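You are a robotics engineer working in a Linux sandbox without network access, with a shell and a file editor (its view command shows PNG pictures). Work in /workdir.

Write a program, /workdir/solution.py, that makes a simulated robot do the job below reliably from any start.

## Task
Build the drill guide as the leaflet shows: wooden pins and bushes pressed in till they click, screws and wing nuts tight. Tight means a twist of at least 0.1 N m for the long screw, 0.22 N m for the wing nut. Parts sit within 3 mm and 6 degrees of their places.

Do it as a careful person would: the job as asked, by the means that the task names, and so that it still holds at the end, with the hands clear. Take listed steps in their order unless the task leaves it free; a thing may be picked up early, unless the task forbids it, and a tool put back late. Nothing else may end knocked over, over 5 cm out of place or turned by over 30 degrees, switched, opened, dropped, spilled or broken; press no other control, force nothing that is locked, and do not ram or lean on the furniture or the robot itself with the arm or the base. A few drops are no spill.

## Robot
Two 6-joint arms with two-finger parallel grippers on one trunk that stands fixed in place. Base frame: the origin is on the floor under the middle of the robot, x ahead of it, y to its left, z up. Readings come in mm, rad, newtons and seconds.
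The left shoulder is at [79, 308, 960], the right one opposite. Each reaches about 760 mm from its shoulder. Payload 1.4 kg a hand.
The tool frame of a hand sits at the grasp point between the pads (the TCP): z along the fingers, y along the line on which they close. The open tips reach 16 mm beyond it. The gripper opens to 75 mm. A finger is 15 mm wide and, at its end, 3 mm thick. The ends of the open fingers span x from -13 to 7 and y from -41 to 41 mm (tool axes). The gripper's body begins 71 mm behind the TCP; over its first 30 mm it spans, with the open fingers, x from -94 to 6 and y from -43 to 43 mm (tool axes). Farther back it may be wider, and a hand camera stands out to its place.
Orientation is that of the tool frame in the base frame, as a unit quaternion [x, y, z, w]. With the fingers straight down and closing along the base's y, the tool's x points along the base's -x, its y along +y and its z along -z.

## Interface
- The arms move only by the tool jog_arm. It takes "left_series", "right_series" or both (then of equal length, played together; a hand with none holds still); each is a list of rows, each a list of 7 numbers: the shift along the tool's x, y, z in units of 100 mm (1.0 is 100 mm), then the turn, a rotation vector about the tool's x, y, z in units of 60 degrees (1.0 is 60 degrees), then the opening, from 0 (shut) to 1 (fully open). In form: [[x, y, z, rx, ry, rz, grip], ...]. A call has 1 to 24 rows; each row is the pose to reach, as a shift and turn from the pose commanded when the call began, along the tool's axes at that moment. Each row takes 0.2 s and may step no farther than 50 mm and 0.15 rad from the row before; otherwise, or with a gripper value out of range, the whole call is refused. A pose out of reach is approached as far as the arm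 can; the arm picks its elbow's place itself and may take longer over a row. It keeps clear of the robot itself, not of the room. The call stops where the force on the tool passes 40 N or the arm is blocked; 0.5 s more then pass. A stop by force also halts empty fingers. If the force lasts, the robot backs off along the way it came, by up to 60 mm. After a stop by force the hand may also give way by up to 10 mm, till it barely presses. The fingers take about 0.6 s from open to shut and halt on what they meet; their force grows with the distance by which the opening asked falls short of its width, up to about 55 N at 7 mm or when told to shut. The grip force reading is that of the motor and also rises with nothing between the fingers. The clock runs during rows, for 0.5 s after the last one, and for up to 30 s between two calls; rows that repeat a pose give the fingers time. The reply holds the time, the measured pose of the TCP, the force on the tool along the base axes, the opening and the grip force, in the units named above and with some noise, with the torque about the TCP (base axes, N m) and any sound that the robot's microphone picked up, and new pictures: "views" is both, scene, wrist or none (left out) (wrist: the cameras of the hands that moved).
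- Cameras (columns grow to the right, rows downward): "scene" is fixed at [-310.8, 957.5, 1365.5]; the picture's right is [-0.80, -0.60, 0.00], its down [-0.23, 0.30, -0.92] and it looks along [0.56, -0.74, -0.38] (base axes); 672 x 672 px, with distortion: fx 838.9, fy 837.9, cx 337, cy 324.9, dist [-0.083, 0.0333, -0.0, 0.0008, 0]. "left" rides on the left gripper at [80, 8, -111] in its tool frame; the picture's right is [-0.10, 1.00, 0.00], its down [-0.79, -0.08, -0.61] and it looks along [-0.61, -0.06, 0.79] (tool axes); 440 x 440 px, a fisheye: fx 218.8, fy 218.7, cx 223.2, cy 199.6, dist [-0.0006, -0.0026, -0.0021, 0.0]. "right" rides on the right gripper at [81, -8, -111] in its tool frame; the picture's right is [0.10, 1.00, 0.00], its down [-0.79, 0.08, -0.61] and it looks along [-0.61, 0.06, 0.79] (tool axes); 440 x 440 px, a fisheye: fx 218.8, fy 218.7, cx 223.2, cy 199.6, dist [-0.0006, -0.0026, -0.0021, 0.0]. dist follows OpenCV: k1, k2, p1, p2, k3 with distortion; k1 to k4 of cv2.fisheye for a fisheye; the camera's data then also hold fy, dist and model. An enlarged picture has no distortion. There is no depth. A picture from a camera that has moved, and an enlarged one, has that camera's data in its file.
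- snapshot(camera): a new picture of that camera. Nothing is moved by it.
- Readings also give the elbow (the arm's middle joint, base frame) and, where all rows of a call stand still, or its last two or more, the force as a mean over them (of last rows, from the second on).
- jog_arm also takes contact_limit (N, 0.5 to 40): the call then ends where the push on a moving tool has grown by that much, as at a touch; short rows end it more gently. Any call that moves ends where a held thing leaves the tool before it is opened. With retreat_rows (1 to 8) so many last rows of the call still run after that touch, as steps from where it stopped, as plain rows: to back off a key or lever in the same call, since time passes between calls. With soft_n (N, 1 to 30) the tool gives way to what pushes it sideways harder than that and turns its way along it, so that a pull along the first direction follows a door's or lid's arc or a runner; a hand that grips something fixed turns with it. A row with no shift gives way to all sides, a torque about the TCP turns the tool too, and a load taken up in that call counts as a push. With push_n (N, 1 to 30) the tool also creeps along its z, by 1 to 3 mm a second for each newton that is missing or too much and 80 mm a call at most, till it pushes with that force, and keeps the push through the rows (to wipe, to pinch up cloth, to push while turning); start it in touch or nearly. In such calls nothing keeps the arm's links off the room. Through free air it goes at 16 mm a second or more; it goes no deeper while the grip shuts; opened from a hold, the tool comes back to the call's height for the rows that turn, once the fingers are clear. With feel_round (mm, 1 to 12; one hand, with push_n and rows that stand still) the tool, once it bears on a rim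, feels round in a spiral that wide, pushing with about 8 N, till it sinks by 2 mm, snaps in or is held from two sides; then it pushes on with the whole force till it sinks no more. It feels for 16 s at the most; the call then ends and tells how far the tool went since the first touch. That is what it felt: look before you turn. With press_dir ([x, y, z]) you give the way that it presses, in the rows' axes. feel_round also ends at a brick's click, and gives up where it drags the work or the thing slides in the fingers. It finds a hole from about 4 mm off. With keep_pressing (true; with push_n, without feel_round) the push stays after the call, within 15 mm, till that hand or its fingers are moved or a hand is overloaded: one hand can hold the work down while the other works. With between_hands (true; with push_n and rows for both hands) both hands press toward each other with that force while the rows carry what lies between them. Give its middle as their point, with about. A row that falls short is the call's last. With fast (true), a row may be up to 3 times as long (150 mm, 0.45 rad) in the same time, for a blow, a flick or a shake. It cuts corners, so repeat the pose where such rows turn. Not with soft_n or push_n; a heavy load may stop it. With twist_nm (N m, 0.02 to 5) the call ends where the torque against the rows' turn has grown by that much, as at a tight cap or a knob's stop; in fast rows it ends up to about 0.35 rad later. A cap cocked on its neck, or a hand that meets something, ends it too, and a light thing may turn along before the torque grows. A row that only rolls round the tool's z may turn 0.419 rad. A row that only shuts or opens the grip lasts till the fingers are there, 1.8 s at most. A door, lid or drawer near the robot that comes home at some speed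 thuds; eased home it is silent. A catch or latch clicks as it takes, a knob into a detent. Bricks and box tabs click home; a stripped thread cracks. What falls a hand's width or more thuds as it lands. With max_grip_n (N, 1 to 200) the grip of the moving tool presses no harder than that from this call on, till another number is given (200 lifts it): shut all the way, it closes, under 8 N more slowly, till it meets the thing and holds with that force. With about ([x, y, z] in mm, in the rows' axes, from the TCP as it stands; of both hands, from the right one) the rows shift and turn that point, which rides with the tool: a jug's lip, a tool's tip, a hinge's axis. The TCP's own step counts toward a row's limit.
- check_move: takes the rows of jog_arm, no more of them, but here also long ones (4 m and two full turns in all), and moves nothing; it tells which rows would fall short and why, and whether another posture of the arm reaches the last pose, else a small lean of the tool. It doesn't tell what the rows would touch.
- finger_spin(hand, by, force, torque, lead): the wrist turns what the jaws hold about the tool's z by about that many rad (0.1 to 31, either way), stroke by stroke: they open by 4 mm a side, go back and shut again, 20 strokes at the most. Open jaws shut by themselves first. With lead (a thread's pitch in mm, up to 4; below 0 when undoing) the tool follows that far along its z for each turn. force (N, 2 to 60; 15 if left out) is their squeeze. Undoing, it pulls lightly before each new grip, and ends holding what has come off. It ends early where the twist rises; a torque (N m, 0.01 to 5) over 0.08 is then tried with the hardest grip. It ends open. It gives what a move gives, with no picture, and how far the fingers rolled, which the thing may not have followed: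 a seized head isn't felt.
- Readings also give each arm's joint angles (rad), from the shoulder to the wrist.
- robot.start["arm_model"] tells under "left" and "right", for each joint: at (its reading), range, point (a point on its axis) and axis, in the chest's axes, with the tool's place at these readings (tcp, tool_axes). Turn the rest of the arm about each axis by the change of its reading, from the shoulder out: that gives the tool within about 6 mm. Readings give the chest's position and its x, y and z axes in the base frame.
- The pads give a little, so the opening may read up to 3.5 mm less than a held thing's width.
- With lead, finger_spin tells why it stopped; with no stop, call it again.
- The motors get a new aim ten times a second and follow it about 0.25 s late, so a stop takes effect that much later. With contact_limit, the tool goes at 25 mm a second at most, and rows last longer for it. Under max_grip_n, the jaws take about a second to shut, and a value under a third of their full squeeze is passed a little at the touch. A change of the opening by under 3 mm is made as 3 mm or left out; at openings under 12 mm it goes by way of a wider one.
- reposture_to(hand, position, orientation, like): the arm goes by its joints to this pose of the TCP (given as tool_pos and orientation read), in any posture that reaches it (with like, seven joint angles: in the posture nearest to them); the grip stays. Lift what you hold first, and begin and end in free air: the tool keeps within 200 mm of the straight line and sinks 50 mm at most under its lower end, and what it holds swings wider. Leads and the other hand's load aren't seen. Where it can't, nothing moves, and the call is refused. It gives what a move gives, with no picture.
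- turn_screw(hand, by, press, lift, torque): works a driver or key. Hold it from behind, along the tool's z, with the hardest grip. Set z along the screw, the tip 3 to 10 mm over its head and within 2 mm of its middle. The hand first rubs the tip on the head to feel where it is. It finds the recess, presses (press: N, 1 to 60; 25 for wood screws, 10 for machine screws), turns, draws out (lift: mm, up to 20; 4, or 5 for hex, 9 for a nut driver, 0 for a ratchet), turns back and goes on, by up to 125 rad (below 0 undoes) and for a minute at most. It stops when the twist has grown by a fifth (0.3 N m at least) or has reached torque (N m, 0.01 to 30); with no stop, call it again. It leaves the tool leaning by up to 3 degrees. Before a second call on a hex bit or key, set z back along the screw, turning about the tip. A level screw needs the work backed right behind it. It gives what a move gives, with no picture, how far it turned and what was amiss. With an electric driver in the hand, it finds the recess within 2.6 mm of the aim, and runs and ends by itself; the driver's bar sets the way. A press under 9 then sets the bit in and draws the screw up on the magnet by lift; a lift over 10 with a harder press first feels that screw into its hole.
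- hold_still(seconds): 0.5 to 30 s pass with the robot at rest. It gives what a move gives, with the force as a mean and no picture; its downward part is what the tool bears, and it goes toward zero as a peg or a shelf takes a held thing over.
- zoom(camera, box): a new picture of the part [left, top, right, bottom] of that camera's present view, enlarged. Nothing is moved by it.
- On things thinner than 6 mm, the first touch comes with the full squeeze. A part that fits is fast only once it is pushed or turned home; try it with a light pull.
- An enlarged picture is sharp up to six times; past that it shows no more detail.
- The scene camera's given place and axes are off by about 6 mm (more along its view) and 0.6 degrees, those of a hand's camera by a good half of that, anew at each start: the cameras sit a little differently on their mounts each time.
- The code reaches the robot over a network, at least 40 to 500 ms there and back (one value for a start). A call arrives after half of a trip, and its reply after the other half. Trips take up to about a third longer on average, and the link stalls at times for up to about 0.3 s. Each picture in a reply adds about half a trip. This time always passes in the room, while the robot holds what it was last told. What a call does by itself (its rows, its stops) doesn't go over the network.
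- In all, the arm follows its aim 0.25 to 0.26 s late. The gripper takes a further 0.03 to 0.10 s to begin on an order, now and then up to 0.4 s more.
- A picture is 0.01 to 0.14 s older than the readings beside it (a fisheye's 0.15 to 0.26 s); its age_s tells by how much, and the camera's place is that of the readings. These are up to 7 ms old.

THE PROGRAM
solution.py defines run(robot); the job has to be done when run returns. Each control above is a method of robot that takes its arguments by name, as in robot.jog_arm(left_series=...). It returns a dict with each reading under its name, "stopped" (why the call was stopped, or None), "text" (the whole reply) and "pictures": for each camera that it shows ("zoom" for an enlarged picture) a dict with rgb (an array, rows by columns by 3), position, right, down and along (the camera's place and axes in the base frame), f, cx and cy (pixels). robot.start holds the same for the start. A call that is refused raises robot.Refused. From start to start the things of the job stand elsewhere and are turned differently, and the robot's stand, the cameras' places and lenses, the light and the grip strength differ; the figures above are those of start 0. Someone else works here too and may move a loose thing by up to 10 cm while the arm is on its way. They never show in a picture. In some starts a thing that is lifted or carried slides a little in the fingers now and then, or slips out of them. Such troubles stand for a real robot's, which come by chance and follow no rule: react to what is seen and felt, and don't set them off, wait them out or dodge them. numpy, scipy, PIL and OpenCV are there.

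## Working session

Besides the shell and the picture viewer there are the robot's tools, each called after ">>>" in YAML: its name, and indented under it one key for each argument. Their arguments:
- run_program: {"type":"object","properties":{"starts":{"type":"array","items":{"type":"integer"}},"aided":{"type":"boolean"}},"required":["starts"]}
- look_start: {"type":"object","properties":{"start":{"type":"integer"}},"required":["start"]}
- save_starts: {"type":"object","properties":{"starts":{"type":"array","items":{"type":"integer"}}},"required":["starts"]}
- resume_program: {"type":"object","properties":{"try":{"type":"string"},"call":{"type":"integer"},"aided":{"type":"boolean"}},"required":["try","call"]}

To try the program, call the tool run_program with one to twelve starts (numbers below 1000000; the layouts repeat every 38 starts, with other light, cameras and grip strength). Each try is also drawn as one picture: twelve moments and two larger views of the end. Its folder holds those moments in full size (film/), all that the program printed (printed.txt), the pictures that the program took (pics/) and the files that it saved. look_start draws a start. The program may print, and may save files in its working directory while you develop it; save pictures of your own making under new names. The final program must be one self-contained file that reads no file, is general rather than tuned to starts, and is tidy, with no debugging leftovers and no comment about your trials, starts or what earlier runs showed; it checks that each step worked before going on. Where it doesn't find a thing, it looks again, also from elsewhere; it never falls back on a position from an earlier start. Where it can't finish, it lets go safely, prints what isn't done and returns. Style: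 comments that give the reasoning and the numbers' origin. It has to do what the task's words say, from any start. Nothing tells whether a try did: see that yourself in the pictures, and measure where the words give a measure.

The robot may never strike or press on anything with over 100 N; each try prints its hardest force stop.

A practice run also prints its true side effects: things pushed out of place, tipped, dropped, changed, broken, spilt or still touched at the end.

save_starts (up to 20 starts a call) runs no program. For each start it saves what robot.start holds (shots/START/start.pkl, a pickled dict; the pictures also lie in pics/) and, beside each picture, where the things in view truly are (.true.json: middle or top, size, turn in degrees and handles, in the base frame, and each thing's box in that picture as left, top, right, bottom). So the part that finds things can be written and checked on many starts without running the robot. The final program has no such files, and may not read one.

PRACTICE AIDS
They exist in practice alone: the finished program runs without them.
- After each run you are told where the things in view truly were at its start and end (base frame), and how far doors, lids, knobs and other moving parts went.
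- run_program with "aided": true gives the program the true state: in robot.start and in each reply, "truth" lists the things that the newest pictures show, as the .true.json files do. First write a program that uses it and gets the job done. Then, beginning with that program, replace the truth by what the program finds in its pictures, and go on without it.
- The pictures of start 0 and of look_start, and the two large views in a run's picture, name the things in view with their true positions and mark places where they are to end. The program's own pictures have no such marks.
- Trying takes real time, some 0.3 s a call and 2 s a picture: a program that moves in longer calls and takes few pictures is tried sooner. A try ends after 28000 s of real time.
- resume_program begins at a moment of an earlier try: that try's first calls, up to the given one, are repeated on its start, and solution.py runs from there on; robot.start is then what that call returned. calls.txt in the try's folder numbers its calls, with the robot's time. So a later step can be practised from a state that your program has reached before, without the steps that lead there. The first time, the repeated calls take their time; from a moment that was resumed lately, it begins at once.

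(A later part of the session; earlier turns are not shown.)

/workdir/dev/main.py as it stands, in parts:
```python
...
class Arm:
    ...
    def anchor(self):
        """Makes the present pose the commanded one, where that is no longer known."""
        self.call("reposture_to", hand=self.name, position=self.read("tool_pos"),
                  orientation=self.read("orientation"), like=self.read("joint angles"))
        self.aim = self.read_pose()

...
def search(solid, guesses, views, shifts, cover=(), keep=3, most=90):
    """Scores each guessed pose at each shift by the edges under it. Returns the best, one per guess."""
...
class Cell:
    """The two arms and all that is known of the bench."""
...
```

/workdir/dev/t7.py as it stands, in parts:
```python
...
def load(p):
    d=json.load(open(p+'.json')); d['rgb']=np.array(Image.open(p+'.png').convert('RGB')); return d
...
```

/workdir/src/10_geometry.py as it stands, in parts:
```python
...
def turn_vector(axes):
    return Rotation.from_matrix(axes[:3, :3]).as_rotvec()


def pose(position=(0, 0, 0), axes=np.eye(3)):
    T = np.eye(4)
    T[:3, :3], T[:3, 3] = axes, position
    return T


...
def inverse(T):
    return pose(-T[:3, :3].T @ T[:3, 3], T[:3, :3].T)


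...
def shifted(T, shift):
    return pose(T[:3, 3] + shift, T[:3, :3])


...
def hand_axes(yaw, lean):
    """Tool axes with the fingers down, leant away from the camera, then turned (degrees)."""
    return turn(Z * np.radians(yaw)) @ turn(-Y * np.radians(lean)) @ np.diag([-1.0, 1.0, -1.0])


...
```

```bash
cd /workdir && cat src/65_grasps.py src/70_handling.py dev/ex.py dev/dbg.py solution.py
```

```text
# ======================================================================================
# Choosing grasps
# ======================================================================================

# Where the pads take a part: the height on its axis, the axis along which they close, the
# width there, and how much worse that is than the first choice. A grip from end to end
# cannot set a part upright; it serves to fetch one that lies awkwardly.
BUSH_GRIPS = [(17, Y, 18, 0), (10.5, Z, 21, 3)]
GRIPS = {
    "pin": [(36, Y, 10, 0), (22, Y, 10, 1), (22, Z, 44, 3)],
    "blue bush": BUSH_GRIPS, "red bush": BUSH_GRIPS,
    "index pin": [(31, Y, 20, 0), (20.5, Z, 41, 4)],
    "screw": [(26, Y, 6, 0), (20, Y, 6, 0.4), (39.5, Y, 11, 3), (21, Z, 42, 4)],
    "wing nut": [(15, Y, 38, 0), (5, Z, 10, 3)],
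    "washer": [(1, Y, 24, 0)],
    "stop block": [(13, Y, 36, 0), (13, X, 49, 0.3)],
    "fence": [(12, X, 30, 0)], "plate": [(7.5, X, 50, 0)],
}
# Where on the pads (x and z of the tool), and how much worse: low parts get only a corner.
PADS = [(0, 10, 0), (0, 12.5, 0.3), (3, 13, 0.6), (-3, 13, 0.6), (4.3, 14, 1.2), (-4, 14, 1.2)]
LEANS = np.arange(-45, 70, 6)
SPINS = np.array([flat_pose(0, 0, 0, angle) for angle in np.radians(np.arange(0, 360, 15))])


def strain(arm, T):
    """How awkward tool poses (a stack) are; infinite where they are out of reach.

    At a lean of 15 degrees the fingertips are straight under the wrist, which suits pushing
    and turning. Near a joint's limit or a straight elbow the arm settles less exactly.
    """
    slack = arm.slack(T)
    lean = np.degrees(np.arctan2(-T[..., 2, 0], -T[..., 2, 2]))
    cost = ((lean - 15) / 30) ** 2 + (T[..., 2, 1] / 0.3) ** 2 + 3 * np.maximum(1 - slack / 0.45, 0) ** 2
    return np.where(np.minimum(slack, arm.slack(pose(25 * Z) @ T)) > 0.04, cost, np.inf)


def cramp(obstacles, arm, T, opening):
    """How tight it is round a hand that comes down to T. Its tips may get close to what is below."""
    if obstacles.around(arm, T, opening) < 0.2:
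        return np.inf
    room = min(obstacles.around(arm, shifted(T, height * Z), opening) for height in (3, 20))
    return 3 * max(1 - room / 3, 0) ** 2 if room > 0.2 else np.inf


def flips(kind, T):
    """The poses in which a part looks the same as at T, spins of round parts aside."""
    axes = {"stop block": (X, Y, Z), "fence": (Z,), "wing nut": (Z,), "pin": (Y,), "washer": (Y,)}.get(kind, ())
    return [T] + [T @ swung(np.eye(4), SOLIDS[kind].middle, np.pi * axis) for axis in axes]


def nearest_alike(kind, T, other):
    """Of the poses in which a part looks as at T, the one that is turned least from another."""
    if kind not in ROUND:
        return min(flips(kind, T), key=lambda A: gap(A, other)[1])
    T = max(flips(kind, T), key=lambda A: A[:3, 2] @ other[:3, 2])
    mix = T[:3, :2].T @ other[:3, :2]
    return T @ flat_pose(0, 0, 0, np.arctan2(mix[1, 0] - mix[0, 1], mix[0, 0] + mix[1, 1]))


class Places:
    """The poses in which a part may be put down, each with how much worse it is than the best."""

    def __init__(self, cell, thing, poses, costs=0.0, early=0.0):
        """early: the hand may let go that much (mm) before the part is down."""
        self.poses, self.costs = np.array(poses), np.broadcast_to(costs, len(poses))
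        self.obstacles, self.early = cell.obstacles(thing), early

    def best(self, arm, hold, opening):
        """The cost and the pose of the best one for this hold, or infinity and None."""
        tools = pose(Z * self.early) @ self.poses @ inverse(hold)
        costs, best = strain(arm, tools) + self.costs, (np.inf, None)
        for i in np.argsort(costs)[:30]:
            if costs[i] >= best[0]:
                break
            cost = costs[i] + cramp(self.obstacles, arm, tools[i], opening)
            best = (cost, self.poses[i]) if cost < best[0] else best
        return best


class Grasp:
    """An arm, the pose of its tool and its opening, and the part's pose in the shut fingers."""

    def __init__(self, arm, T, opening, width, hold, cost):
        self.arm, self.pose, self.opening, self.width, self.hold, self.cost = arm, T, opening, width, hold, cost


def closing_frames(kind, T, axis):
    """The part's like poses whose closing axis is near enough to level, each with that axis."""
    frames = flips(kind, T)
    if (kind in ROUND or kind == "wing nut") and 15 < tilt_of(T) < 165:
        # The pads roll a lying nut level, and a round part is the same at any roll.
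        frames = [A @ flat_pose(0, 0, 0, np.arctan(A[2, 1] / (A[2, 0] + 1e-9))) for A in frames]
    if kind in ROUND and axis is Y:
        pairs = [(A @ spin, 1) for A in frames for spin in SPINS]
    else:
        pairs = itertools.product(frames, (1, -1))
    return [(A, sign * A[:3, :3] @ axis) for A, sign in pairs if abs(A[2, :3] @ axis) < 0.55]


def candidates(thing, skews):
    """All grasps of a part: tool poses, the part's poses once gripped, widths and costs.

    A skew is an angle by which the closing fingers turn the part on the mat.
    """
    rows = []
    leant = [(pose(axes=turn(-Y * np.radians(lean))) @ pose((-x, 0, -z)), cost) for lean in LEANS for x, z, cost in PADS]
    for (height, axis, width, cost), skew in itertools.product(GRIPS[thing.kind], skews):
        aligned = swung(thing.pose, place(thing.pose, Z * height), Z * np.radians(skew))
        for A, closing in closing_frames(thing.kind, aligned, axis):
            across = unit(np.cross(closing, -Z))
            upright = pose(place(A, Z * height), np.c_[across, closing, np.cross(across, closing)])
            rows += [(upright @ offset, A, width, cost + worse + abs(skew) / 8) for offset, worse in leant]
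    return map(np.array, zip(*rows))


def choose_grasp(cell, thing, places, skews=(0,)):
    """The best grasp with which a part can be both taken and put in one of the places, or None."""
    obstacles, itself = cell.obstacles(thing), Obstacles([thing], fixed=False)
    alone = Obstacles([Thing(thing.kind, np.eye(4))], fixed=False)
    tools, parts, widths, costs = candidates(thing, skews)
    lowest = (tools[:, 2, :3] @ np.vstack(SHUT).T).min(1) + tools[:, 2, 3] - abs(tools[:, 2, 1]) * widths / 2
    costs = np.where(lowest > floor_at(cell, thing.middle[None], thing)[0] - 1, costs, np.inf)
    priors = np.array([costs + strain(arm, tools) for arm in cell.arms])
    best, least, placing = None, np.inf, {}
    for side, i in zip(*np.unravel_index(np.argsort(priors, None), priors.shape)):
        if priors[side, i] >= least:
            break
        arm, T, width, hold = cell.arms[side], tools[i], widths[i], inverse(tools[i]) @ parts[i]
        key = (side, *np.rint(hold[:3] * (20, 20, 20, 1)).flat)
        if key not in placing:
            pinches = alone.clearance(place(inverse(hold), finger_points(width + 1.5))) < 0.3
            placing[key] = np.inf if pinches else places.best(arm, hold, width + 6)[0]
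        for extra, worse in ((10, 0), (6, 0.5), (22, 0.5), (34, 1)):
            cost, opening = priors[side, i] + placing[key] + worse, min(width + extra, 75)
            if cost < least and itself.clearance(place(T, finger_points(opening))) > 2.4:
                cost += cramp(obstacles, arm, T, opening)
                if cost < least:
                    best, least = Grasp(arm, T, opening, width, hold, cost), cost
    return best


# ======================================================================================
# Taking and putting
# ======================================================================================

HOVER = 22.0  # mm over a grasp: the fingers do not hide the part yet
SLABS = ("board", "fence", "plate")


def slab_fit(solid, T, views, cover=(), reach=3.0, pivot=None):
    return fit(solid, T, views, freedom((3 * X, 3 * Y, 0.4 * Z), (0.02 * Z,)), reach, cover, pivot)


def look_at(cell, arm, thing):
    """Updates a part's pose from close by. False where it is not there."""
    if thing.kind in SLABS:
        view, cover = arm.snapshot(), neighbours(cell, thing, thing.middle)
        guesses = [thing.pose @ flat_pose(0, 0, 0, yaw) for yaw in np.radians((-3, -1.5, 0, 1.5, 3))]
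        T = search(thing.solid, guesses, [view], grid(8, 1.5), cover, most=200)[0]
        T, support = slab_fit(thing.solid, T, [view], cover)
    else:
        view = arm.close_up(place(thing.pose, thing.solid.corners), 12)
        T, support = recognise(cell, thing.kind, thing.middle, [view], 9, 1.0, thing, thing.pose)
    note("look", thing.kind, (view, thing.solid, T), support, place(T, thing.solid.middle) - thing.middle, tilt_of(T))
    if support > 0.45:
        thing.pose = nearest_alike(thing.kind, T, thing.pose)
    return support > 0.45


def come_down(arm, goal, floor):
    """Lowers the open hand to a grasp. Near the floor it goes by touch: friction leaves z 4 mm uncertain."""
    arm.follow(arm.line(shifted(goal, 4 * Z), 6))
    arm.trim(shifted(goal, 4 * Z), up=4.5)
    room = place(goal, finger_points(arm.opening))[:, 2].min() - floor
    if room < 2.5:
        lower(arm, goal, room + 4, 1.8)
    else:
        lower(arm, goal, 0, 2.5)


def lower(arm, goal, depth, most):
    """Goes down past `goal` by up to `depth`, holding its x and y, till something bears `most` N.

    Returns how far below the goal the tool has come.
    """
    free = arm.bearing()
    for _ in range(30):
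        miss, load = goal[:3, 3] - arm.pose()[:3, 3], arm.bearing() - free
        note("lower", miss, load)
        if miss[2] > depth - 0.7 or load > most:
            break
        across = np.clip(miss * (0.7, 0.7, 0), -2, 2)
        # In free air a step of the aim goes straight down; in touch it has to be a straight force.
        stopped = (arm.nudge(across, push=min(2 + load / 3, 1 + most - load), wait=1) if load > 1.8
                   else arm.nudge(across - Z * min(depth - miss[2], 2.0 if miss[2] < 3 else 5.0), wait=1))
        if stopped:
            raise Trouble(f"the {arm.name} hand was stopped on its way down: {stopped}")
    return goal[2, 3] - arm.pose()[2, 3]


def rise(arm, height):
    """Straight up, slowly at first, as the fingers or the part may still be between things."""
    start = arm.pose()
    steps = [shifted(start, Z * dz) for dz in np.arange(3, height + 1, 4.0)]
    return arm.follow([T for T in steps if arm.slack(T) > 0] or [start])


def take(cell, thing, grasp):
    """Takes a part with a planned grasp. False where the part turns out to lie otherwise."""
    arm, expected = grasp.arm, thing.pose
    arm.opening = grasp.opening
    cell.travel(arm, shifted(grasp.pose, HOVER * Z))
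    if not look_at(cell, arm, thing):
        raise Lost(thing)
    goal = thing.pose @ inverse(expected) @ grasp.pose
    if gap(goal, grasp.pose)[0] > 8 or gap(goal, grasp.pose)[1] > 0.12 or np.isinf(cramp(cell.obstacles(thing), arm, shifted(goal, 1.5 * Z), arm.opening)):
        return False
    come_down(arm, goal, floor_at(cell, thing.middle[None], thing)[0])
    before = arm.pose()
    width = arm.grip(0)
    note("grip", width, grasp.width, (inverse(goal) @ before)[:3, 3], (inverse(before) @ arm.pose())[:3, 3])
    if not grasp.width - 4 < width < grasp.width + 2.5:
        let_go(cell, arm, grasp.opening)
        return False
    # The pads centre the part; along and across them it is where the hand came to rest.
    arm.held, arm.hold = thing, pose((inverse(arm.pose()) @ goal)[:3, 3] * (1, 0, 1)) @ grasp.hold
    rise(arm, 28)
    return True


def let_go(cell, arm, opening):
    arm.relax()
    arm.grip(opening)
    if arm.held:
        arm.held.pose, arm.held = arm.pose() @ arm.hold, None
    rise(arm, HOVER)


def look_in_hand(arm, view):
    """Updates the hold: a part may have turned or slid down between the pads."""
    solid, T = arm.held.solid, view.tool @ arm.hold
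    closing = view.tool[:3, 1]
    level = unit(np.cross(closing, Z))
    pad = place(view.tool, 11 * Z)
    free = freedom((2.5 * Z, 0.6 * level, 0.5 * closing), (0.06 * closing, 0.015 * level, 0.02 * Z))
    T, support = fit(solid, T, [view], free, 2.5, pivot=pad)
    note("in hand", arm.held.kind, (view, solid, T), support, (T - view.tool @ arm.hold)[:3, 3], np.degrees(turn_vector(inverse(arm.hold) @ inverse(view.tool) @ T)))
    arm.hold = inverse(view.tool) @ T
    return support


"""dev-only: restore a saved cell in a resumed run; notes go to the printout and to picture sheets"""
import sys,time,pickle; sys.path.insert(0,'/workdir/dev')
import main
from main import *
from rec import *
from dbg import draw,sheet
np.set_printoptions(precision=1,suppress=True,linewidth=170)
IMS=[]; STATE={'quiet':()}
def note(*what):
    out=[]; pics=[]
    for w in what:
        if isinstance(w,tuple) and len(w) and isinstance(w[0],View): pics.append(w)
        elif isinstance(w,(float,np.floating)): out.append('%.2f'%w)
        else: out.append(str(w))
    r=STATE.get('r'); line=f"[{r.n if r else ''}] "+' '.join(out)
    for w in pics:
        items=[(w[i],w[i+1],c) for i,c in zip(range(1,len(w),2),((0,255,0),(255,0,255),(0,255,255)))]
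        IMS.append(cv2.resize(draw(w[0],items,text=line[:50]),(440,440))); line+=f' #{len(IMS)-1}'
        cv2.imwrite(f'n{len(IMS)-1:03d}.jpg',IMS[-1][...,::-1]); 
        if STATE.get('lean'): IMS[-1]=None
    if r: r.log.write('  NOTE '+line+'\n'); r.log.flush()
    if what[0] not in STATE['quiet']: print(line)
main.note=note
def restore(robot,path,n=None):
    d=pickle.load(open(path,'rb')); cell=d['cell']; r=Rec(robot,n or d['n']); STATE['r']=r
    latest=cell.left.latest; latest.update(robot.start)
    for a in cell.arms:
        a.robot=r; a.latest=latest
        if not d.get('aims'): a.anchor()
    return cell,r,d
def keep(cell,name,**kw):
    r=cell.left.robot; lat=cell.left.latest; pics=lat.pop('pictures',None); save(dict(cell=cell,n=r.n,aims=True,**kw),name+'.pk'); note('state',name,'call',r.n)
def desc(T): return np.r_[T[:3,3],np.degrees(turn_vector(T))]
def extra(arm):
    t=arm.latest['text']; return [l for l in t.split('\n') if not l.startswith(('left_','right_','chest','time','left joints','right joints'))]
def kinds(cell,kind): return [t for t in cell.things if t.kind==kind]
import pickle,glob,sys,time,os
import main
from main import *
from PIL import Image
np.set_printoptions(precision=2,suppress=True,linewidth=170)
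class R: pass
def fake(s):
    r=R(); r.start=pickle.load(open(f'/workdir/shots/{s}/start.pkl','rb')); latest=dict(r.start)
    return [Arm(r,h,latest) for h in('left','right')]
def draw(view,items=(),up=1,text=None,gain=None):
    im=view.rgb.copy()
    if gain: im=np.clip(255*(im/255.)**gain,0,255).astype(np.uint8)
    if up!=1: im=cv2.resize(im,None,fx=up,fy=up,interpolation=cv2.INTER_CUBIC)
    for it in items:
        solid,T=it[:2]; col=it[2] if len(it)>2 else (0,255,0)
        p,_=visible_edges(solid,T,view,it[3] if len(it)>3 else (),600)
        for u in (view.pixels(place(T,p))+.5)*up-.5: cv2.circle(im,tuple(np.rint(u).astype(int).tolist()),0 if up==1 else 1,col,-1)
    if text: cv2.putText(im,text,(3,14),0,.45,(255,255,0))
    return im
def sheet(ims,cols,path='/tmp/m.png'):
    h=max(i.shape[0] for i in ims); w=max(i.shape[1] for i in ims); M=np.zeros((h*((len(ims)+cols-1)//cols),w*cols,3),np.uint8)
    for k,i in enumerate(ims): M[k//cols*h:k//cols*h+i.shape[0],k%cols*w:k%cols*w+i.shape[1]]=i
    Image.fromarray(M).save(path)
import sys; sys.path.insert(0,'/workdir/dev')
from ex import *
def run(robot):
  try:
    cell,r,d=restore(robot,'/workdir/runs/014_start1/found.pk'); plate=kinds(cell,'plate')[0]
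    for k,bush in enumerate(kinds(cell,'red bush')[:2]):
        seat=pose((-13,96-64*k,2))
        for _ in range(3):
            places=Places(cell,bush,plate.pose@seat@SPINS,early=1); g=choose_grasp(cell,bush,places); note('grasp',g.cost,g.arm.name,desc(g.hold))
            if take(cell,bush,g): break
        arm=g.arm; cost,target=places.best(arm,arm.hold,24); local=inverse(plate.pose)@target
        def mouth(): return shifted(plate.pose@local,10*Z)@inverse(arm.hold)
        cell.travel(arm,shifted(mouth(),9*Z)); arm.trim(shifted(mouth(),9*Z),1.5,3)
        v=arm.close_up([place(plate.pose@local,10*Z),place(plate.pose@local,42*Z)],14); look_in_hand(arm,v)
        T,s=slab_fit(plate.solid,plate.pose,[v],[(bush.solid,v.tool@arm.hold)],pivot=place(plate.pose@local,10*Z)); note('plate',(v,plate.solid,T),s,(T-plate.pose)[:3,3]); plate.pose=T
        keep(cell,f'a{k}')
        arm.follow(arm.line(shifted(mouth(),3*Z),3)); dep=lower(arm,mouth(),14,6); note('depth',dep,extra(arm),(arm.close_up([place(plate.pose@local,10*Z),place(plate.pose@local,32*Z)],14),))
        if dep>3:
            for i in range(8):
                arm.nudge(push=4); note('push',mouth()[:3,3]-arm.pose()[:3,3],arm.read('contact_force'),extra(arm))
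                if i%3==2: note('pic',(arm.close_up([place(plate.pose@local,10*Z),place(plate.pose@local,32*Z)],14),))
        let_go(cell,arm,28); note('after',(arm.close_up([place(plate.pose@local,10*Z),place(plate.pose@local,32*Z)],14),bush.solid,plate.pose@local)); bush.pose=plate.pose@local
  finally: sheet(IMS,5,'m.png')
```

```bash
cd /workdir && cat dev/rec.py; ls runs/031_start1 | head -50; grep -n "out of reach" runs/031_start1/log.txt | head; sed -n 1,60p runs/031_start1/log.txt | cut -c1-260
```

```text
"""dev-only proxy: counts calls, keeps truth, saves state"""
import pickle,os,sys,time
import numpy as np
class Rec:
    def __init__(s,robot,n0=0):
        s.r=robot; s.start=robot.start; s.Refused=robot.Refused; s.n=n0; s.truth=list(robot.start.get('truth') or []); s.log=open('log.txt','a')
    def __getattr__(s,name):
        if name.startswith('__'): raise AttributeError(name)
        f=getattr(s.r,name)
        def call(**kw):
            r=f(**kw); s.n+=1
            if r.get('truth'): s.truth+=r['truth']; s.last_truth=r['truth']
            h='left' if 'left_series' in kw or kw.get('hand')=='left' or kw.get('camera')=='left' else 'right'
            if name not in('snapshot','zoom'):
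                opt={k:v for k,v in kw.items() if 'series' not in k}; rows=kw.get(h+'_series',[])
                extra={k:v for k,v in r.items() if not k.startswith(('left_','right_','chest')) and k not in('text','pictures','time','truth') and v is not None}
                s.log.write(f"{s.n} {name} {h[0]} n={len(rows)} {np.round(np.array(rows[-1])*[100,100,100,60,60,60,75],1).tolist() if rows else ''} {opt} -> t={r.get('time')} p={r.get(h+'_tool_pos')} F={r.get(h+'_contact_force')} T={r.get(h+'_ft_torque')} w={r.get(h+'_gripper_width')}/{r.get(h+'_grasp_force')} {extra}\n")
            else: s.log.write(f"{s.n} {name} {h[0]}\n")
            s.log.flush(); return r
        return call
    def __getstate__(s): return {'n':s.n}
    def __setstate__(s,d): s.__dict__.update(d)
def save(obj,name): pickle.dump(obj,open(name,'wb'))
a0.pk
calls.txt
film
film.png
log.txt
m.png
n000.jpg
n001.jpg
n002.jpg
n003.jpg
n004.jpg
n005.jpg
n006.jpg
n007.jpg
pics
printed.txt
solution.py
34:106 jog_arm l n=2 [2.2, 3.4, 3.7, -0.8, 0.3, 0.1, 0.0] {} -> t=156.2 p=[268.7, -19.2, 778.1] F=[0.1, 2.1, 2.6] T=[-0.09, 0.02, 0.02] w=16.5/54.9 {'left hand out of reach, approached as far as the arm can': "row 1 (row 1: the arm would meet the robot's body; short by 6.0 mm and 0.017 rad)", "left joints allow a turn about the tool's z of": [2.269, -1.047]}
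36:107 jog_arm l n=2 [2.2, 3.4, 3.7, -0.8, 0.3, 0.1, 0.0] {} -> t=157.1 p=[268.7, -19.2, 778.1] F=[-2.1, 2.1, 2.7] T=[-0.05, 0.05, -0.01] w=16.5/55.1 {'left hand out of reach, approached as far as the arm can': "row 1 (row 1: the arm would meet the robot's body; short by 6.0 mm and 0.017 rad)", "left joints allow a turn about the tool's z of": [2.269, -1.047]}
38:108 jog_arm l n=2 [2.3, 3.4, 3.8, -0.8, 0.3, 0.1, 0.0] {} -> t=157.9 p=[268.7, -19.2, 778.1] F=[-1.2, 1.6, 3.0] T=[-0.06, 0.04, 0.04] w=16.5/55.0 {'left hand out of reach, approached as far as the arm can': "row 1 (row 1: the arm would meet the robot's body; short by 6.0 mm and 0.017 rad)", "left joints allow a turn about the tool's z of": [2.269, -1.047]}
40:109 jog_arm l n=2 [2.4, 3.5, 3.9, -0.8, 0.3, 0.1, 0.0] {} -> t=158.8 p=[268.7, -19.2, 778.1] F=[-1.0, 1.0, 2.6] T=[-0.09, 0.02, 0.04] w=16.5/54.8 {'left hand out of reach, approached as far as the arm can': "row 1 (row 1: the arm would meet the robot's body; short by 6.0 mm and 0.017 rad)", "left joints allow a turn about the tool's z of": [2.269, -1.047]}
42:110 jog_arm l n=2 [2.3, 3.3, 3.7, -0.8, 0.3, 0.1, 0.0] {} -> t=159.6 p=[268.7, -19.2, 778.1] F=[-0.9, 1.8, 2.5] T=[-0.07, 0.01, 0.02] w=16.5/54.5 {'left hand out of reach, approached as far as the arm can': "row 1 (row 1: the arm would meet the robot's body; short by 5.0 mm and 0.017 rad)", "left joints allow a turn about the tool's z of": [2.269, -1.047]}
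44:111 jog_arm l n=2 [2.2, 3.3, 3.7, -0.8, 0.3, 0.1, 0.0] {} -> t=160.5 p=[268.7, -19.2, 778.1] F=[-0.8, 1.2, 2.3] T=[-0.05, -0.02, 0.06] w=16.5/55.2 {'left hand out of reach, approached as far as the arm can': "row 1 (row 1: the arm would meet the robot's body; short by 5.0 mm and 0.017 rad)", "left joints allow a turn about the tool's z of": [2.269, -1.047]}
46:112 jog_arm l n=2 [2.2, 3.2, 3.6, -0.8, 0.3, 0.1, 0.0] {} -> t=161.3 p=[268.7, -19.2, 778.1] F=[-0.3, 1.8, 2.0] T=[-0.07, 0.05, 0.01] w=16.5/55.3 {'left hand out of reach, approached as far as the arm can': "row 1 (row 1: the arm would meet the robot's body; short by 5.0 mm and 0.017 rad)", "left joints allow a turn about the tool's z of": [2.269, -1.047]}
48:113 jog_arm l n=2 [2.1, 3.1, 3.4, -0.7, 0.3, 0.1, 0.0] {} -> t=162.2 p=[268.8, -19.2, 778.1] F=[0.1, 0.6, 2.4] T=[-0.02, 0.09, -0.01] w=16.5/55.0 {'left hand out of reach, approached as far as the arm can': "row 1 (row 1: the arm would meet the robot's body; short by 4.0 mm and 0.017 rad)", "left joints allow a turn about the tool's z of": [2.269, -1.047]}
50:114 jog_arm l n=2 [2.3, 3.2, 3.6, -0.8, 0.3, 0.2, 0.0] {} -> t=163.0 p=[268.8, -19.2, 778.1] F=[0.0, 0.1, 3.6] T=[-0.01, 0.05, 0.02] w=16.5/55.5 {'left hand out of reach, approached as far as the arm can': "row 1 (row 1: the arm would meet the robot's body; short by 6.0 mm and 0.017 rad)", "left joints allow a turn about the tool's z of": [2.269, -1.047]}
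52:115 jog_arm l n=2 [2.7, 3.6, 4.1, -0.9, 0.3, 0.2, 0.0] {} -> t=163.8 p=[268.8, -19.2, 778.1] F=[0.0, 0.4, 3.1] T=[-0.02, 0.06, 0.0] w=16.5/55.1 {'left hand out of reach, approached as far as the arm can': "row 1 (row 1: the arm would meet the robot's body; short by 7.0 mm and 0.017 rad)", "left joints allow a turn about the tool's z of": [2.269, -1.047]}
88 reposture_to l n=0  {'hand': 'left', 'position': [268.9, 370.5, 977.7], 'orientation': [0.009, 1.0, -0.006, -0.017], 'like': [-0.271, -0.005, 0.0, 1.847, 1.337, 1.569, -0.29]} -> t=125.3 p=[269.0, 370.4, 977.6] F=[0.2, 0.7, -0.3] T=[0.03, 0.0, 0.0] w=74.6/0
89 reposture_to r n=0  {'hand': 'right', 'position': [417.1, -172.0, 848.4], 'orientation': [-0.221, 0.967, 0.026, 0.125], 'like': [0.346, 0.442, 0.0, 1.806, 0.639, 1.55, -0.099]} -> t=126.2 p=[416.8, -171.7, 848.2] F=[-0.9, -0.1, 0.1] T=[-0.01, 0.03, 0.02] w=
  NOTE [89] grasp 0.07 left [   3.3    0.    26.7   -0.  -168.7    0. ]
90 jog_arm r n=16 [134.1, -62.4, -172.0, 2.6, 12.4, 26.6, 75.0] {} -> t=130.1 p=[290.0, -303.7, 980.8] F=[2.4, 0.3, 1.0] T=[-0.01, 0.01, 0.03] w=74.9/0.2 {"right joints allow a turn about the tool's z of": [2.094, -2.094]}
91 jog_arm l n=23 [-119.2, -209.4, 190.0, -2.8, -17.0, 15.0, 28.0] {} -> t=135.4 p=[379.2, 157.6, 788.0] F=[-0.3, 0.3, 1.2] T=[0.0, 0.03, -0.05] w=28.1/0.1 {"left joints allow a turn about the tool's z of": [2.269, -1.92]}
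92 zoom l
  NOTE [92] look red bush 0.90 [ 0.  -1.4  0.5] 2.03 #0
93 jog_arm l n=6 [3.3, -1.4, 17.3, 4.0, 1.6, -0.8, 28.0] {} -> t=137.9 p=[378.9, 155.7, 771.5] F=[0.0, -0.9, 0.7] T=[-0.01, -0.02, 0.04] w=28.1/0.1 {"left joints allow a turn about the tool's z of": [2.269, -1.92]}
  NOTE [93] lower [ 0.3  0.4 -6.7] 0.00
94 jog_arm l n=2 [0.3, 0.3, 2.0, -0.1, -0.0, 0.0, 28.0] {} -> t=138.9 p=[379.0, 156.5, 769.1] F=[-0.8, -0.2, 0.3] T=[0.05, 0.02, 0.05] w=28.1/0.1 {"left joints allow a turn about the tool's z of": [2.269, -1.92]}
  NOTE [94] lower [ 0.2 -0.4 -4.4] -0.40
95 jog_arm l n=2 [0.2, -0.2, 2.0, 0.1, -0.1, -0.0, 28.0] {} -> t=139.9 p=[378.5, 156.1, 767.3] F=[-2.4, 1.4, 0.4] T=[0.04, 0.01, 0.0] w=28.1/0.1 {"left joints allow a turn about the tool's z of": [2.269, -1.92]}
  NOTE [95] lower [ 0.7 -0.1 -2.6] -0.30
96 jog_arm l n=2 [-0.0, 0.1, 2.1, -0.0, -0.1, -0.0, 28.0] {} -> t=141.0 p=[378.5, 156.4, 764.3] F=[-2.3, 0.2, 1.1] T=[0.04, 0.01, 0.0] w=28.1/0.0 {"left joints allow a turn about the tool's z of": [2.269, -1.92]}
  NOTE [96] lower [ 0.8 -0.4  0.3] 0.40
97 jog_arm l n=3 [0.0, 0.0, 0.0, 0.0, 0.0, 0.0, 0.0] {} -> t=142.4 p=[379.3, 155.6, 764.5] F=[-1.1, 0.2, 1.0] T=[0.04, 0.02, -0.02] w=16.5/54.8 {"left joints allow a turn about the tool's z of": [2.269, -1.92]}
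  NOTE [97] grip 16.50 18 [0.9 0.2 0.1] [-1.  -0.6  0. ]
98 jog_arm l n=9 [-5.8, -0.7, -28.9, -0.4, -0.1, -0.1, 0.0] {} -> t=144.9 p=[376.6, 156.6, 788.3] F=[0.8, 0.6, -2.3] T=[0.01, -0.01, -0.02] w=16.5/54.8 {"left joints allow a turn about the tool's z of": [2.269, -1.92]}
99 jog_arm l n=19 [58.2, -200.4, -8.0, -3.0, 2.6, -14.4, 0.0] {} -> t=149.4 p=[269.9, -22.2, 789.1] F=[1.0, -0.3, 1.5] T=[0.01, 0.02, -0.02] w=16.5/54.9 {"left joints allow a turn about the tool's z of": [2.269, -1.047]}
100 zoom l
  NOTE [100] in hand red bush 0.92 [ 1.  -0.4 -0.3] [-0.5 -0.1  0. ] #1
  NOTE [100] plate 0.87 [1.  3.  1.2] #2
  NOTE [100] state a0 call 100
101 jog_arm l n=5 [0.8, 3.2, 4.5, -0.4, 0.1, 0.2, 0.0] {} -> t=151.3 p=[269.0, -18.8, 783.8] F=[-0.1, 0.0, -0.1] T=[-0.01, 0.04, 0.01] w=16.5/54.4 {"left joints allow a turn about the tool's z of": [2.269, -1.047]}
  NOTE [101] lower [ 0.1  0.1 -5.2] 0.00
102 jog_arm l n=2 [0.3, 0.1, 2.0, -0.0, -0.0, 0.0, 0.0] {} -> t=152.3 p=[269.2, -18.8, 781.8] F=[0.6, -0.5, 0.9] T=[-0.01, 0.02, 0.01] w=16.5/54.9 {"left joints allow a turn about the tool's z of": [2.269, -1.047]}
  NOTE [102] lower [-0.1  0.1 -3.3] 1.00
103 jog_arm l n=2 [0.4, 0.1, 2.0, -0.0, 0.0, 0.0, 0.0] {} -> t=153.3 p=[269.3, -19.3, 779.6] F=[-0.7, 0.0, 0.3] T=[-0.02, 0.01, 0.03] w=16.5/55.0 {"left joints allow a turn about the tool's z of": [2.269, -1.047]}
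  NOTE [103] lower [-0.2  0.6 -1.1] 0.40
104 jog_arm l n=2 [0.5, 0.4, 1.9, -0.1, 0.0, 0.0, 0.0] {} -> t=154.3 p=[268.1, -19.4, 778.3] F=[-0.4, 0.7, 1.1] T=[-0.07, 0.05, -0.01] w=16.5/54.7 {"left joints allow a turn about the tool's z of": [2.269, -1.047]}
  NOTE [104] lower [1.  0.6 0.2] 1.20
105 jog_arm l n=2 [-0.3, 0.4, 2.1, -0.1, -0.2, -0.0, 0.0] {} -> t=155.4 p=[268.7, -19.2, 778.1] F=[-1.0, 1.7, 2.5] T=[-0.06, 0.01, 0.03] w=16.5/54.8 {"left joints allow a turn about the tool's z of": [2.269, -1.047]}
  NOTE [105] lower [0.4 0.4 0.4] 2.60
106 jog_arm l n=2 [2.2, 3.4, 3.7, -0.8, 0.3, 0.1, 0.0] {} -> t=156.2 p=[268.7, -19.2, 778.1] F=[0.1, 2.1, 2.6] T=[-0.09, 0.02, 0.02] w=16.5/54.9 {'left hand out of reach, approached as far as the arm can': "row 1 (row 1: the arm would meet the robot's body; sh
  NOTE [106] lower [0.4 0.4 0.4] 2.70
107 jog_arm l n=2 [2.2, 3.4, 3.7, -0.8, 0.3, 0.1, 0.0] {} -> t=157.1 p=[268.7, -19.2, 778.1] F=[-2.1, 2.1, 2.7] T=[-0.05, 0.05, -0.01] w=16.5/55.1 {'left hand out of reach, approached as far as the arm can': "row 1 (row 1: the arm would meet the robot's body; 
  NOTE [107] lower [0.4 0.4 0.4] 2.80
108 jog_arm l n=2 [2.3, 3.4, 3.8, -0.8, 0.3, 0.1, 0.0] {} -> t=157.9 p=[268.7, -19.2, 778.1] F=[-1.2, 1.6, 3.0] T=[-0.06, 0.04, 0.04] w=16.5/55.0 {'left hand out of reach, approached as far as the arm can': "row 1 (row 1: the arm would meet the robot's body; s
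  NOTE [108] lower [0.4 0.4 0.4] 3.10
109 jog_arm l n=2 [2.4, 3.5, 3.9, -0.8, 0.3, 0.1, 0.0] {} -> t=158.8 p=[268.7, -19.2, 778.1] F=[-1.0, 1.0, 2.6] T=[-0.09, 0.02, 0.04] w=16.5/54.8 {'left hand out of reach, approached as far as the arm can': "row 1 (row 1: the arm would meet the robot's body; s
  NOTE [109] lower [0.4 0.4 0.4] 2.70
110 jog_arm l n=2 [2.3, 3.3, 3.7, -0.8, 0.3, 0.1, 0.0] {} -> t=159.6 p=[268.7, -19.2, 778.1] F=[-0.9, 1.8, 2.5] T=[-0.07, 0.01, 0.02] w=16.5/54.5 {'left hand out of reach, approached as far as the arm can': "row 1 (row 1: the arm would meet the robot's body; s
  NOTE [110] lower [0.4 0.4 0.4] 2.60
111 jog_arm l n=2 [2.2, 3.3, 3.7, -0.8, 0.3, 0.1, 0.0] {} -> t=160.5 p=[268.7, -19.2, 778.1] F=[-0.8, 1.2, 2.3] T=[-0.05, -0.02, 0.06] w=16.5/55.2 {'left hand out of reach, approached as far as the arm can': "row 1 (row 1: the arm would meet the robot's body; 
  NOTE [111] lower [0.4 0.4 0.4] 2.40
112 jog_arm l n=2 [2.2, 3.2, 3.6, -0.8, 0.3, 0.1, 0.0] {} -> t=161.3 p=[268.7, -19.2, 778.1] F=[-0.3, 1.8, 2.0] T=[-0.07, 0.05, 0.01] w=16.5/55.3 {'left hand out of reach, approached as far as the arm can': "row 1 (row 1: the arm would meet the robot's body; s
  NOTE [112] lower [0.4 0.4 0.4] 2.10
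113 jog_arm l n=2 [2.1, 3.1, 3.4, -0.7, 0.3, 0.1, 0.0] {} -> t=162.2 p=[268.8, -19.2, 778.1] F=[0.1, 0.6, 2.4] T=[-0.02, 0.09, -0.01] w=16.5/55.0 {'left hand out of reach, approached as far as the arm can': "row 1 (row 1: the arm would meet the robot's body; s
  NOTE [113] lower [0.3 0.4 0.4] 2.50
114 jog_arm l n=2 [2.3, 3.2, 3.6, -0.8, 0.3, 0.2, 0.0] {} -> t=163.0 p=[268.8, -19.2, 778.1] F=[0.0, 0.1, 3.6] T=[-0.01, 0.05, 0.02] w=16.5/55.5 {'left hand out of reach, approached as far as the arm can': "row 1 (row 1: the arm would meet the robot's body; sh
  NOTE [114] lower [0.3 0.4 0.4] 3.70
115 jog_arm l n=2 [2.7, 3.6, 4.1, -0.9, 0.3, 0.2, 0.0] {} -> t=163.8 p=[268.8, -19.2, 778.1] F=[0.0, 0.4, 3.1] T=[-0.02, 0.06, 0.0] w=16.5/55.1 {'left hand out of reach, approached as far as the arm can': "row 1 (row 1: the arm would meet the robot's body; sho
  NOTE [115] lower [0.3 0.4 0.4] 3.20
116 jog_arm l n=2 [2.5, 3.4, 3.8, -0.8, 0.3, 0.2, 0.0] {} -> t=164.6 p=[268.8, -19.2, 778.1] F=[0.1, -0.5, 3.4] T=[-0.01, 0.04, 0.04] w=16.5/54.9 {'left hand out of reach, approached as far as the arm can': "row 1 (row 1: the arm would meet the robot's body; s
  NOTE [116] lower [0.3 0.4 0.4] 3.50
117 jog_arm l n=2 [2.6, 3.5, 4.0, -0.8, 0.3, 0.2, 0.0] {} -> t=165.5 p=[268.8, -19.2, 778.1] F=[-0.6, 0.6, 3.6] T=[-0.01, 0.07, 0.04] w=16.5/54.8 {'left hand out of reach, approached as far as the arm can': "row 1 (row 1: the arm would meet the robot's body; s
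  NOTE [117] lower [0.3 0.4 0.4] 3.70
118 jog_arm l n=2 [2.7, 3.5, 4.0, -0.9, 0.3, 0.2, 0.0] {} -> t=166.3 p=[268.8, -19.2, 778.1] F=[-0.6, 0.0, 2.4] T=[0.03, 0.11, 0.01] w=16.5/54.5 {'left hand out of reach, approached as far as the arm can': "row 1 (row 1: the arm would meet the robot's body; sh
  NOTE [118] lower [0.3 0.4 0.4] 2.50
119 jog_arm l n=2 [2.3, 3.1, 3.5, -0.8, 0.3, 0.2, 0.0] {} -> t=167.1 p=[268.8, -19.2, 778.1] F=[0.2, 0.1, 2.7] T=[0.02, 0.07, 0.01] w=16.5/55.4 {'left hand out of reach, approached as far as the arm can': "row 1 (row 1: the arm would meet the robot's body; sho
```

View /workdir/runs/031_start1/m.png

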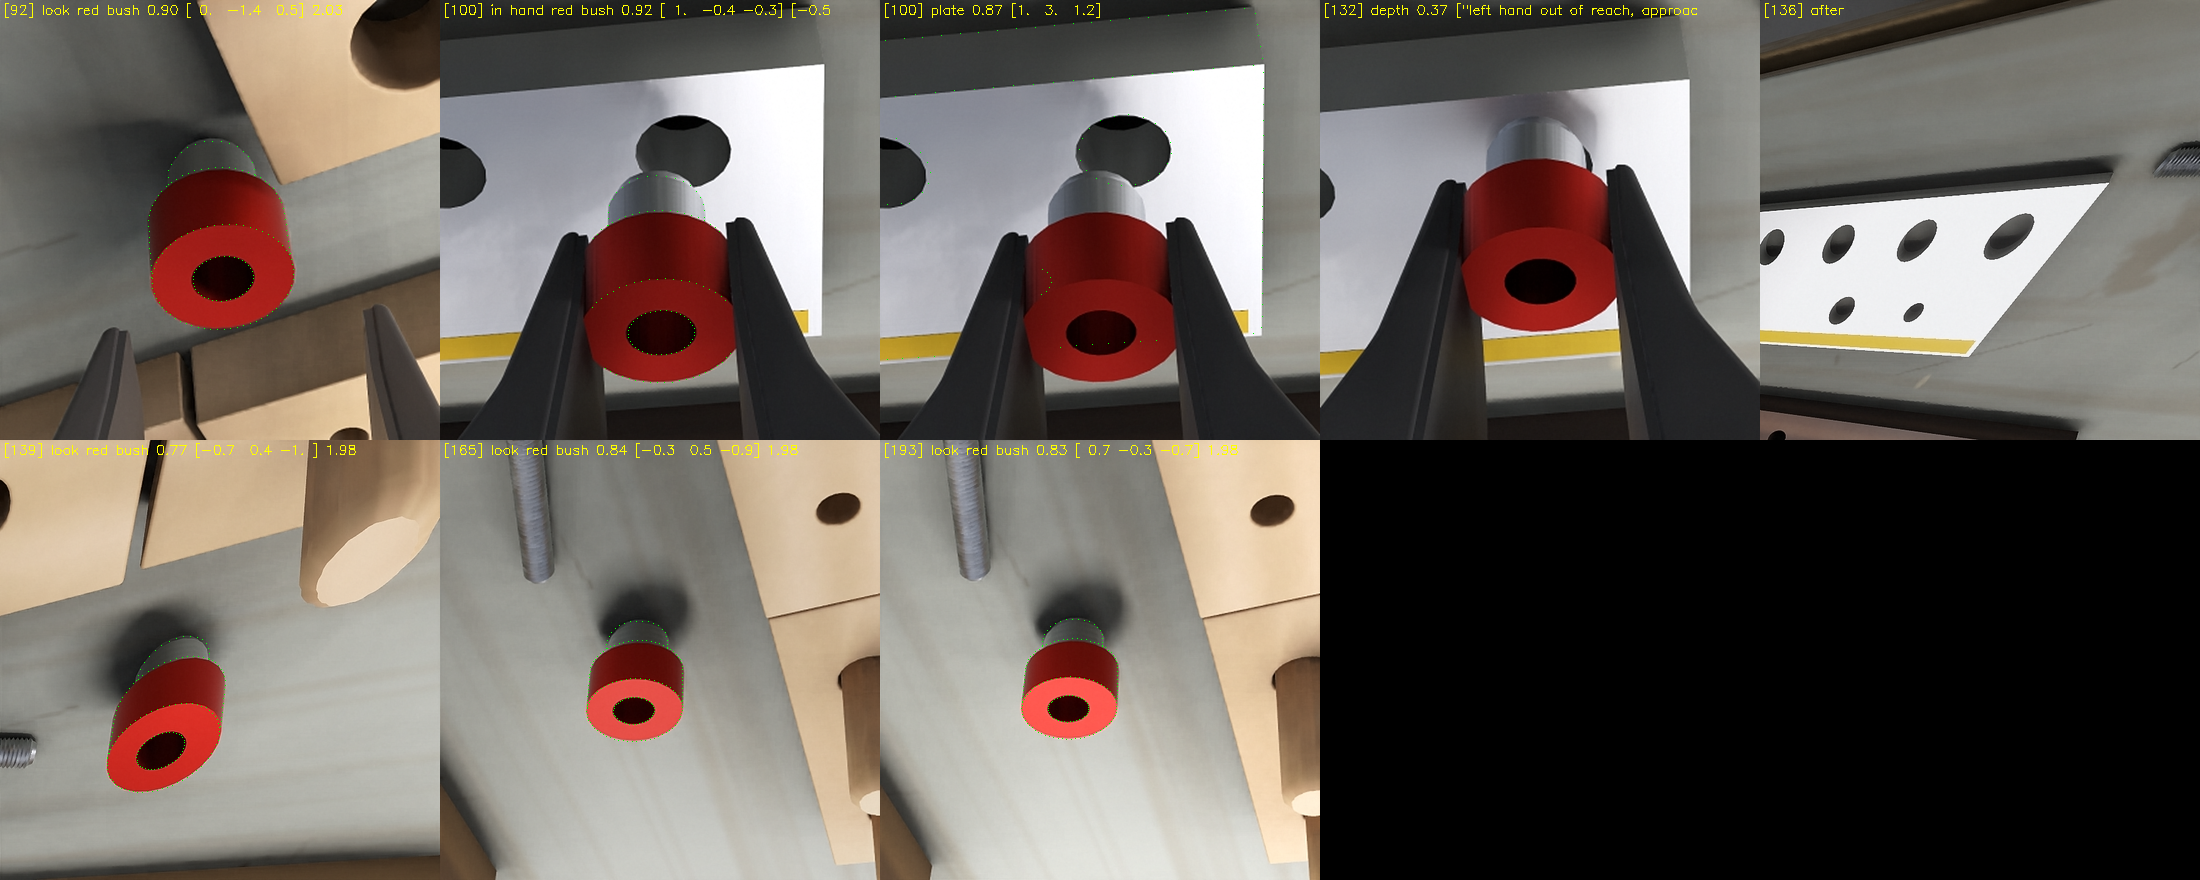

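View /workdir/start0/pics/000_scene.png

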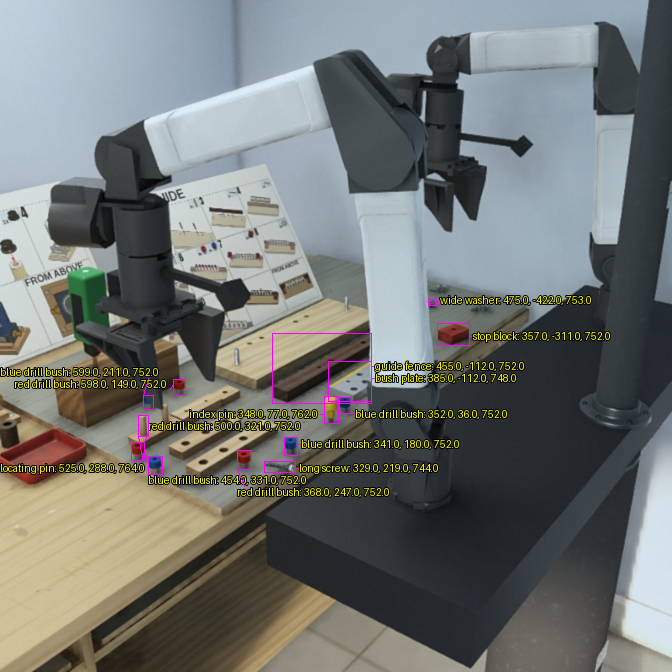

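```bash
cd /workdir && cat > solution.py <<'E'
import sys; sys.path.insert(0,'/workdir/dev')
from ex import *
import re,json
def run(robot):
    cell=Cell(robot); arm=cell.left; arm.anchor(); out=[]; first=True
    def check(Ts):
        steps=inverse(arm.aim)@np.array(Ts)
        return robot.check_move(left_series=[[*(T[:3,3]/100).tolist(),*(turn_vector(T)/np.radians(60)).tolist(),0.3] for T in steps])
    for y in (0,150,330):
      for z in (750,780,830,900):
        for yaw,lean in ((0,0),(0,15),(0,35),(0,-15),(0,-35),(-45,15),(-90,15),(-90,-15),(45,10),(70,10),(-135,0)):
            xs=np.arange(360,140,-10.)
            Ts=[shifted(pose((x,y,z),hand_axes(yaw,lean)),-arm.foot) for x in xs]
            try: r=check(Ts)
            except robot.Refused as e: print('ref',e); continue
            if first: print({k:v for k,v in r.items() if k!='pictures'}); first=False
            out.append((y,z,yaw,lean,r['text']))
    json.dump(out,open('body.json','w'))
E
```

```text
(no output)
```

>>> run_program:
  starts: [1]

```text
start 1: the program ran to its end; ended at 19 s after 133 calls; force stops 0; side effects: none; picture: runs/032_start1/film.png
truly, at the start (base frame, mm): guide fence middle [355.0, -112.0, 752.0], turned -90.0 degrees; bush plate middle [285.0, -112.0, 748.0], turned -90.0 degrees; stop block middle [263.0, -304.0, 752.0], turned 74.0 degrees; wide washer middle [375.0, -362.0, 753.0], turned -90.0 degrees; stop block middle [256.0, -367.0, 752.0], turned 109.0 degrees; wide washer middle [375.0, -422.0, 753.0], turned -90.0 degrees; index pin middle [286.0, 70.0, 762.0], turned 119.0 degrees; blue drill bush middle [235.0, 220.0, 752.0], turned -147.0 degrees; red drill bush middle [265.0, 158.0, 752.0], turned 107.0 degrees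; blue drill bush middle [332.0, 207.0, 753.0], turned -84.0 degrees; red drill bush middle [465.0, 236.0, 752.0], turned 31.0 degrees; blue drill bush middle [237.0, 305.0, 752.0], turned 131.0 degrees; red drill bush middle [379.0, 158.0, 752.0], turned 106.0 degrees; blue drill bush middle [230.0, 162.0, 752.0], turned 78.0 degrees; locating pin middle [425.0, 288.0, 764.0], turned -90.0 degrees; long screw middle [260.0, 34.0, 746.0], turned -19.0 degrees
truly, at the end (base frame, mm): guide fence middle [355.0, -112.0, 752.0], turned -90.0 degrees; bush plate middle [285.0, -112.0, 748.0], turned -90.0 degrees; stop block middle [263.0, -304.0, 752.0], turned 74.0 degrees; wide washer middle [375.0, -362.0, 753.0], turned -90.0 degrees; stop block middle [256.0, -367.0, 752.0], turned 109.0 degrees; wide washer middle [375.0, -422.0, 753.0], turned -90.0 degrees; index pin middle [286.0, 70.0, 762.0], turned 119.0 degrees; blue drill bush middle [235.0, 220.0, 752.0], turned -147.0 degrees; red drill bush middle [265.0, 158.0, 752.0], turned 107.0 degrees; blue drill bush middle [332.0, 207.0, 753.0], turned -84.0 degrees; red drill bush middle [465.0, 236.0, 752.0], turned 31.0 degrees; blue drill bush middle [237.0, 305.0, 752.0], turned 131.0 degrees; red drill bush middle [379.0, 158.0, 752.0], turned 106.0 degrees; blue drill bush middle [230.0, 162.0, 752.0], turned 78.0 degrees; locating pin middle [425.0, 288.0, 764.0], turned -90.0 degrees; long screw middle [260.0, 34.0, 746.0], turned -19.0 degrees
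{'stopped': None, 'text': "left hand would fall short: row 12, 13, 14, 15, 16, 17, 18, 19, 20, 21, 22 (row 12: the arm would meet the robot's body; short by 3.0 mm and 0.0 rad; no clear posture reaches the last pose from here; it does with the tool turned by [0.0, 0.524, 0.0] rad about the base axes)", 'left hand would fall short': "row 12, 13, 14, 15, 16, 17, 18, 19, 20, 21, 22 (row 12: the arm would meet the robot's body; short by 3.0 mm and 0.0 rad; no clear posture reaches the last pose from here; it does with the tool turned by [0.0, 0.524, 0.0] rad about the base axes)"}
```

```bash
cd /workdir && cat > /tmp/b.py <<'E'
import json,re,sys; sys.path.insert(0,'dev')
import numpy as np
from main import *
D=json.load(open('runs/032_start1/body.json')); rows={}
for y,z,yaw,lean,t in D:
    m=re.search(r'\(row (\d+): ([^;]*); short by ([\d.]+) mm and ([\d.]+)',t)
    if not m: s='   -   '
    else:
        x=360-10*(int(m[1])-1); s='%3d%s%4.0f'%(x,'B' if 'body' in m[2] else 'j',x+float(m[3]))
    rows.setdefault((y,z),[]).append(s)
print(' '*11,'(0,0)    (0,15)   (0,35)   (0,-15)  (0,-35)  (-45,15) (-90,15) (-90,-15) (45,10) (70,10) (-135,0)')
for k,v in rows.items(): print('%4d %4d '%k,' '.join('%8s'%s for s in v))
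print(set(re.sub(r'[\d.]+','',re.search(r'\(row \d+: ([^;]*)',t)[1]) for *_,t in D if '(row' in t))
E
python /tmp/b.py
```

```text
            (0,0)    (0,15)   (0,35)   (0,-15)  (0,-35)  (-45,15) (-90,15) (-90,-15) (45,10) (70,10) (-135,0)
   0  750  250B 253 290B 295 310B 316 150B 160 360j 416 250B 256 220B 227 220B 227 260B 264 300j 312 270B 274
   0  780  160B 171 250B 255 310B 317 160B 168 360j 426 220B 224 220B 227 220B 227 210B 220 300j 312 270B 274
   0  830  160B 171 170B 178 180B 191 170B 175 360j 450 200B 210 210B 216 220B 225 200B 207 300j 312 220B 231
   0  900      -        -        -    360j 390 360j 517     -        -    360j 393     -    300j 312     -   
 150  750  250B 255 290B 294 310B 318 150B 160     -    250B 257 220B 227 220B 227 260B 264 220B 229 270B 274
 150  780  160B 172 230B 233 310B 319 160B 168 160B 164 230B 233 220B 227 220B 227 210B 219 220B 229 270B 274
 150  830  160B 171 170B 178 180B 192 170B 175 360j 382 200B 210 210B 216 220B 225 200B 208 210B 216 220B 231
 150  900      -        -        -        -    360j 447 160B 166     -        -        -    170j 180     -   
 330  750  250B 254 290B 295 310B 317 160B 166     -    250B 258 220B 227 220B 227 260B 264 220B 229 360j 388
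 330  780  190B 196 230B 236 310B 319 160B 170 160B 164 220B 225 220B 227 220B 227 210B 219 220B 229 360j 384
 330  830  210B 220 230B 238 250B 259 180B 188 170B 180 200B 210 210B 216 220B 226 200B 208 210B 217 360j 379
 330  900  200B 204 230B 237 260B 273 160B 167 360j 394 180B 190 180B 192 180B 190 180B 185 170B 182 360j 372
{"the arm would meet the robot's body", 'joint  at its end ( is at the shoulder)'}
```

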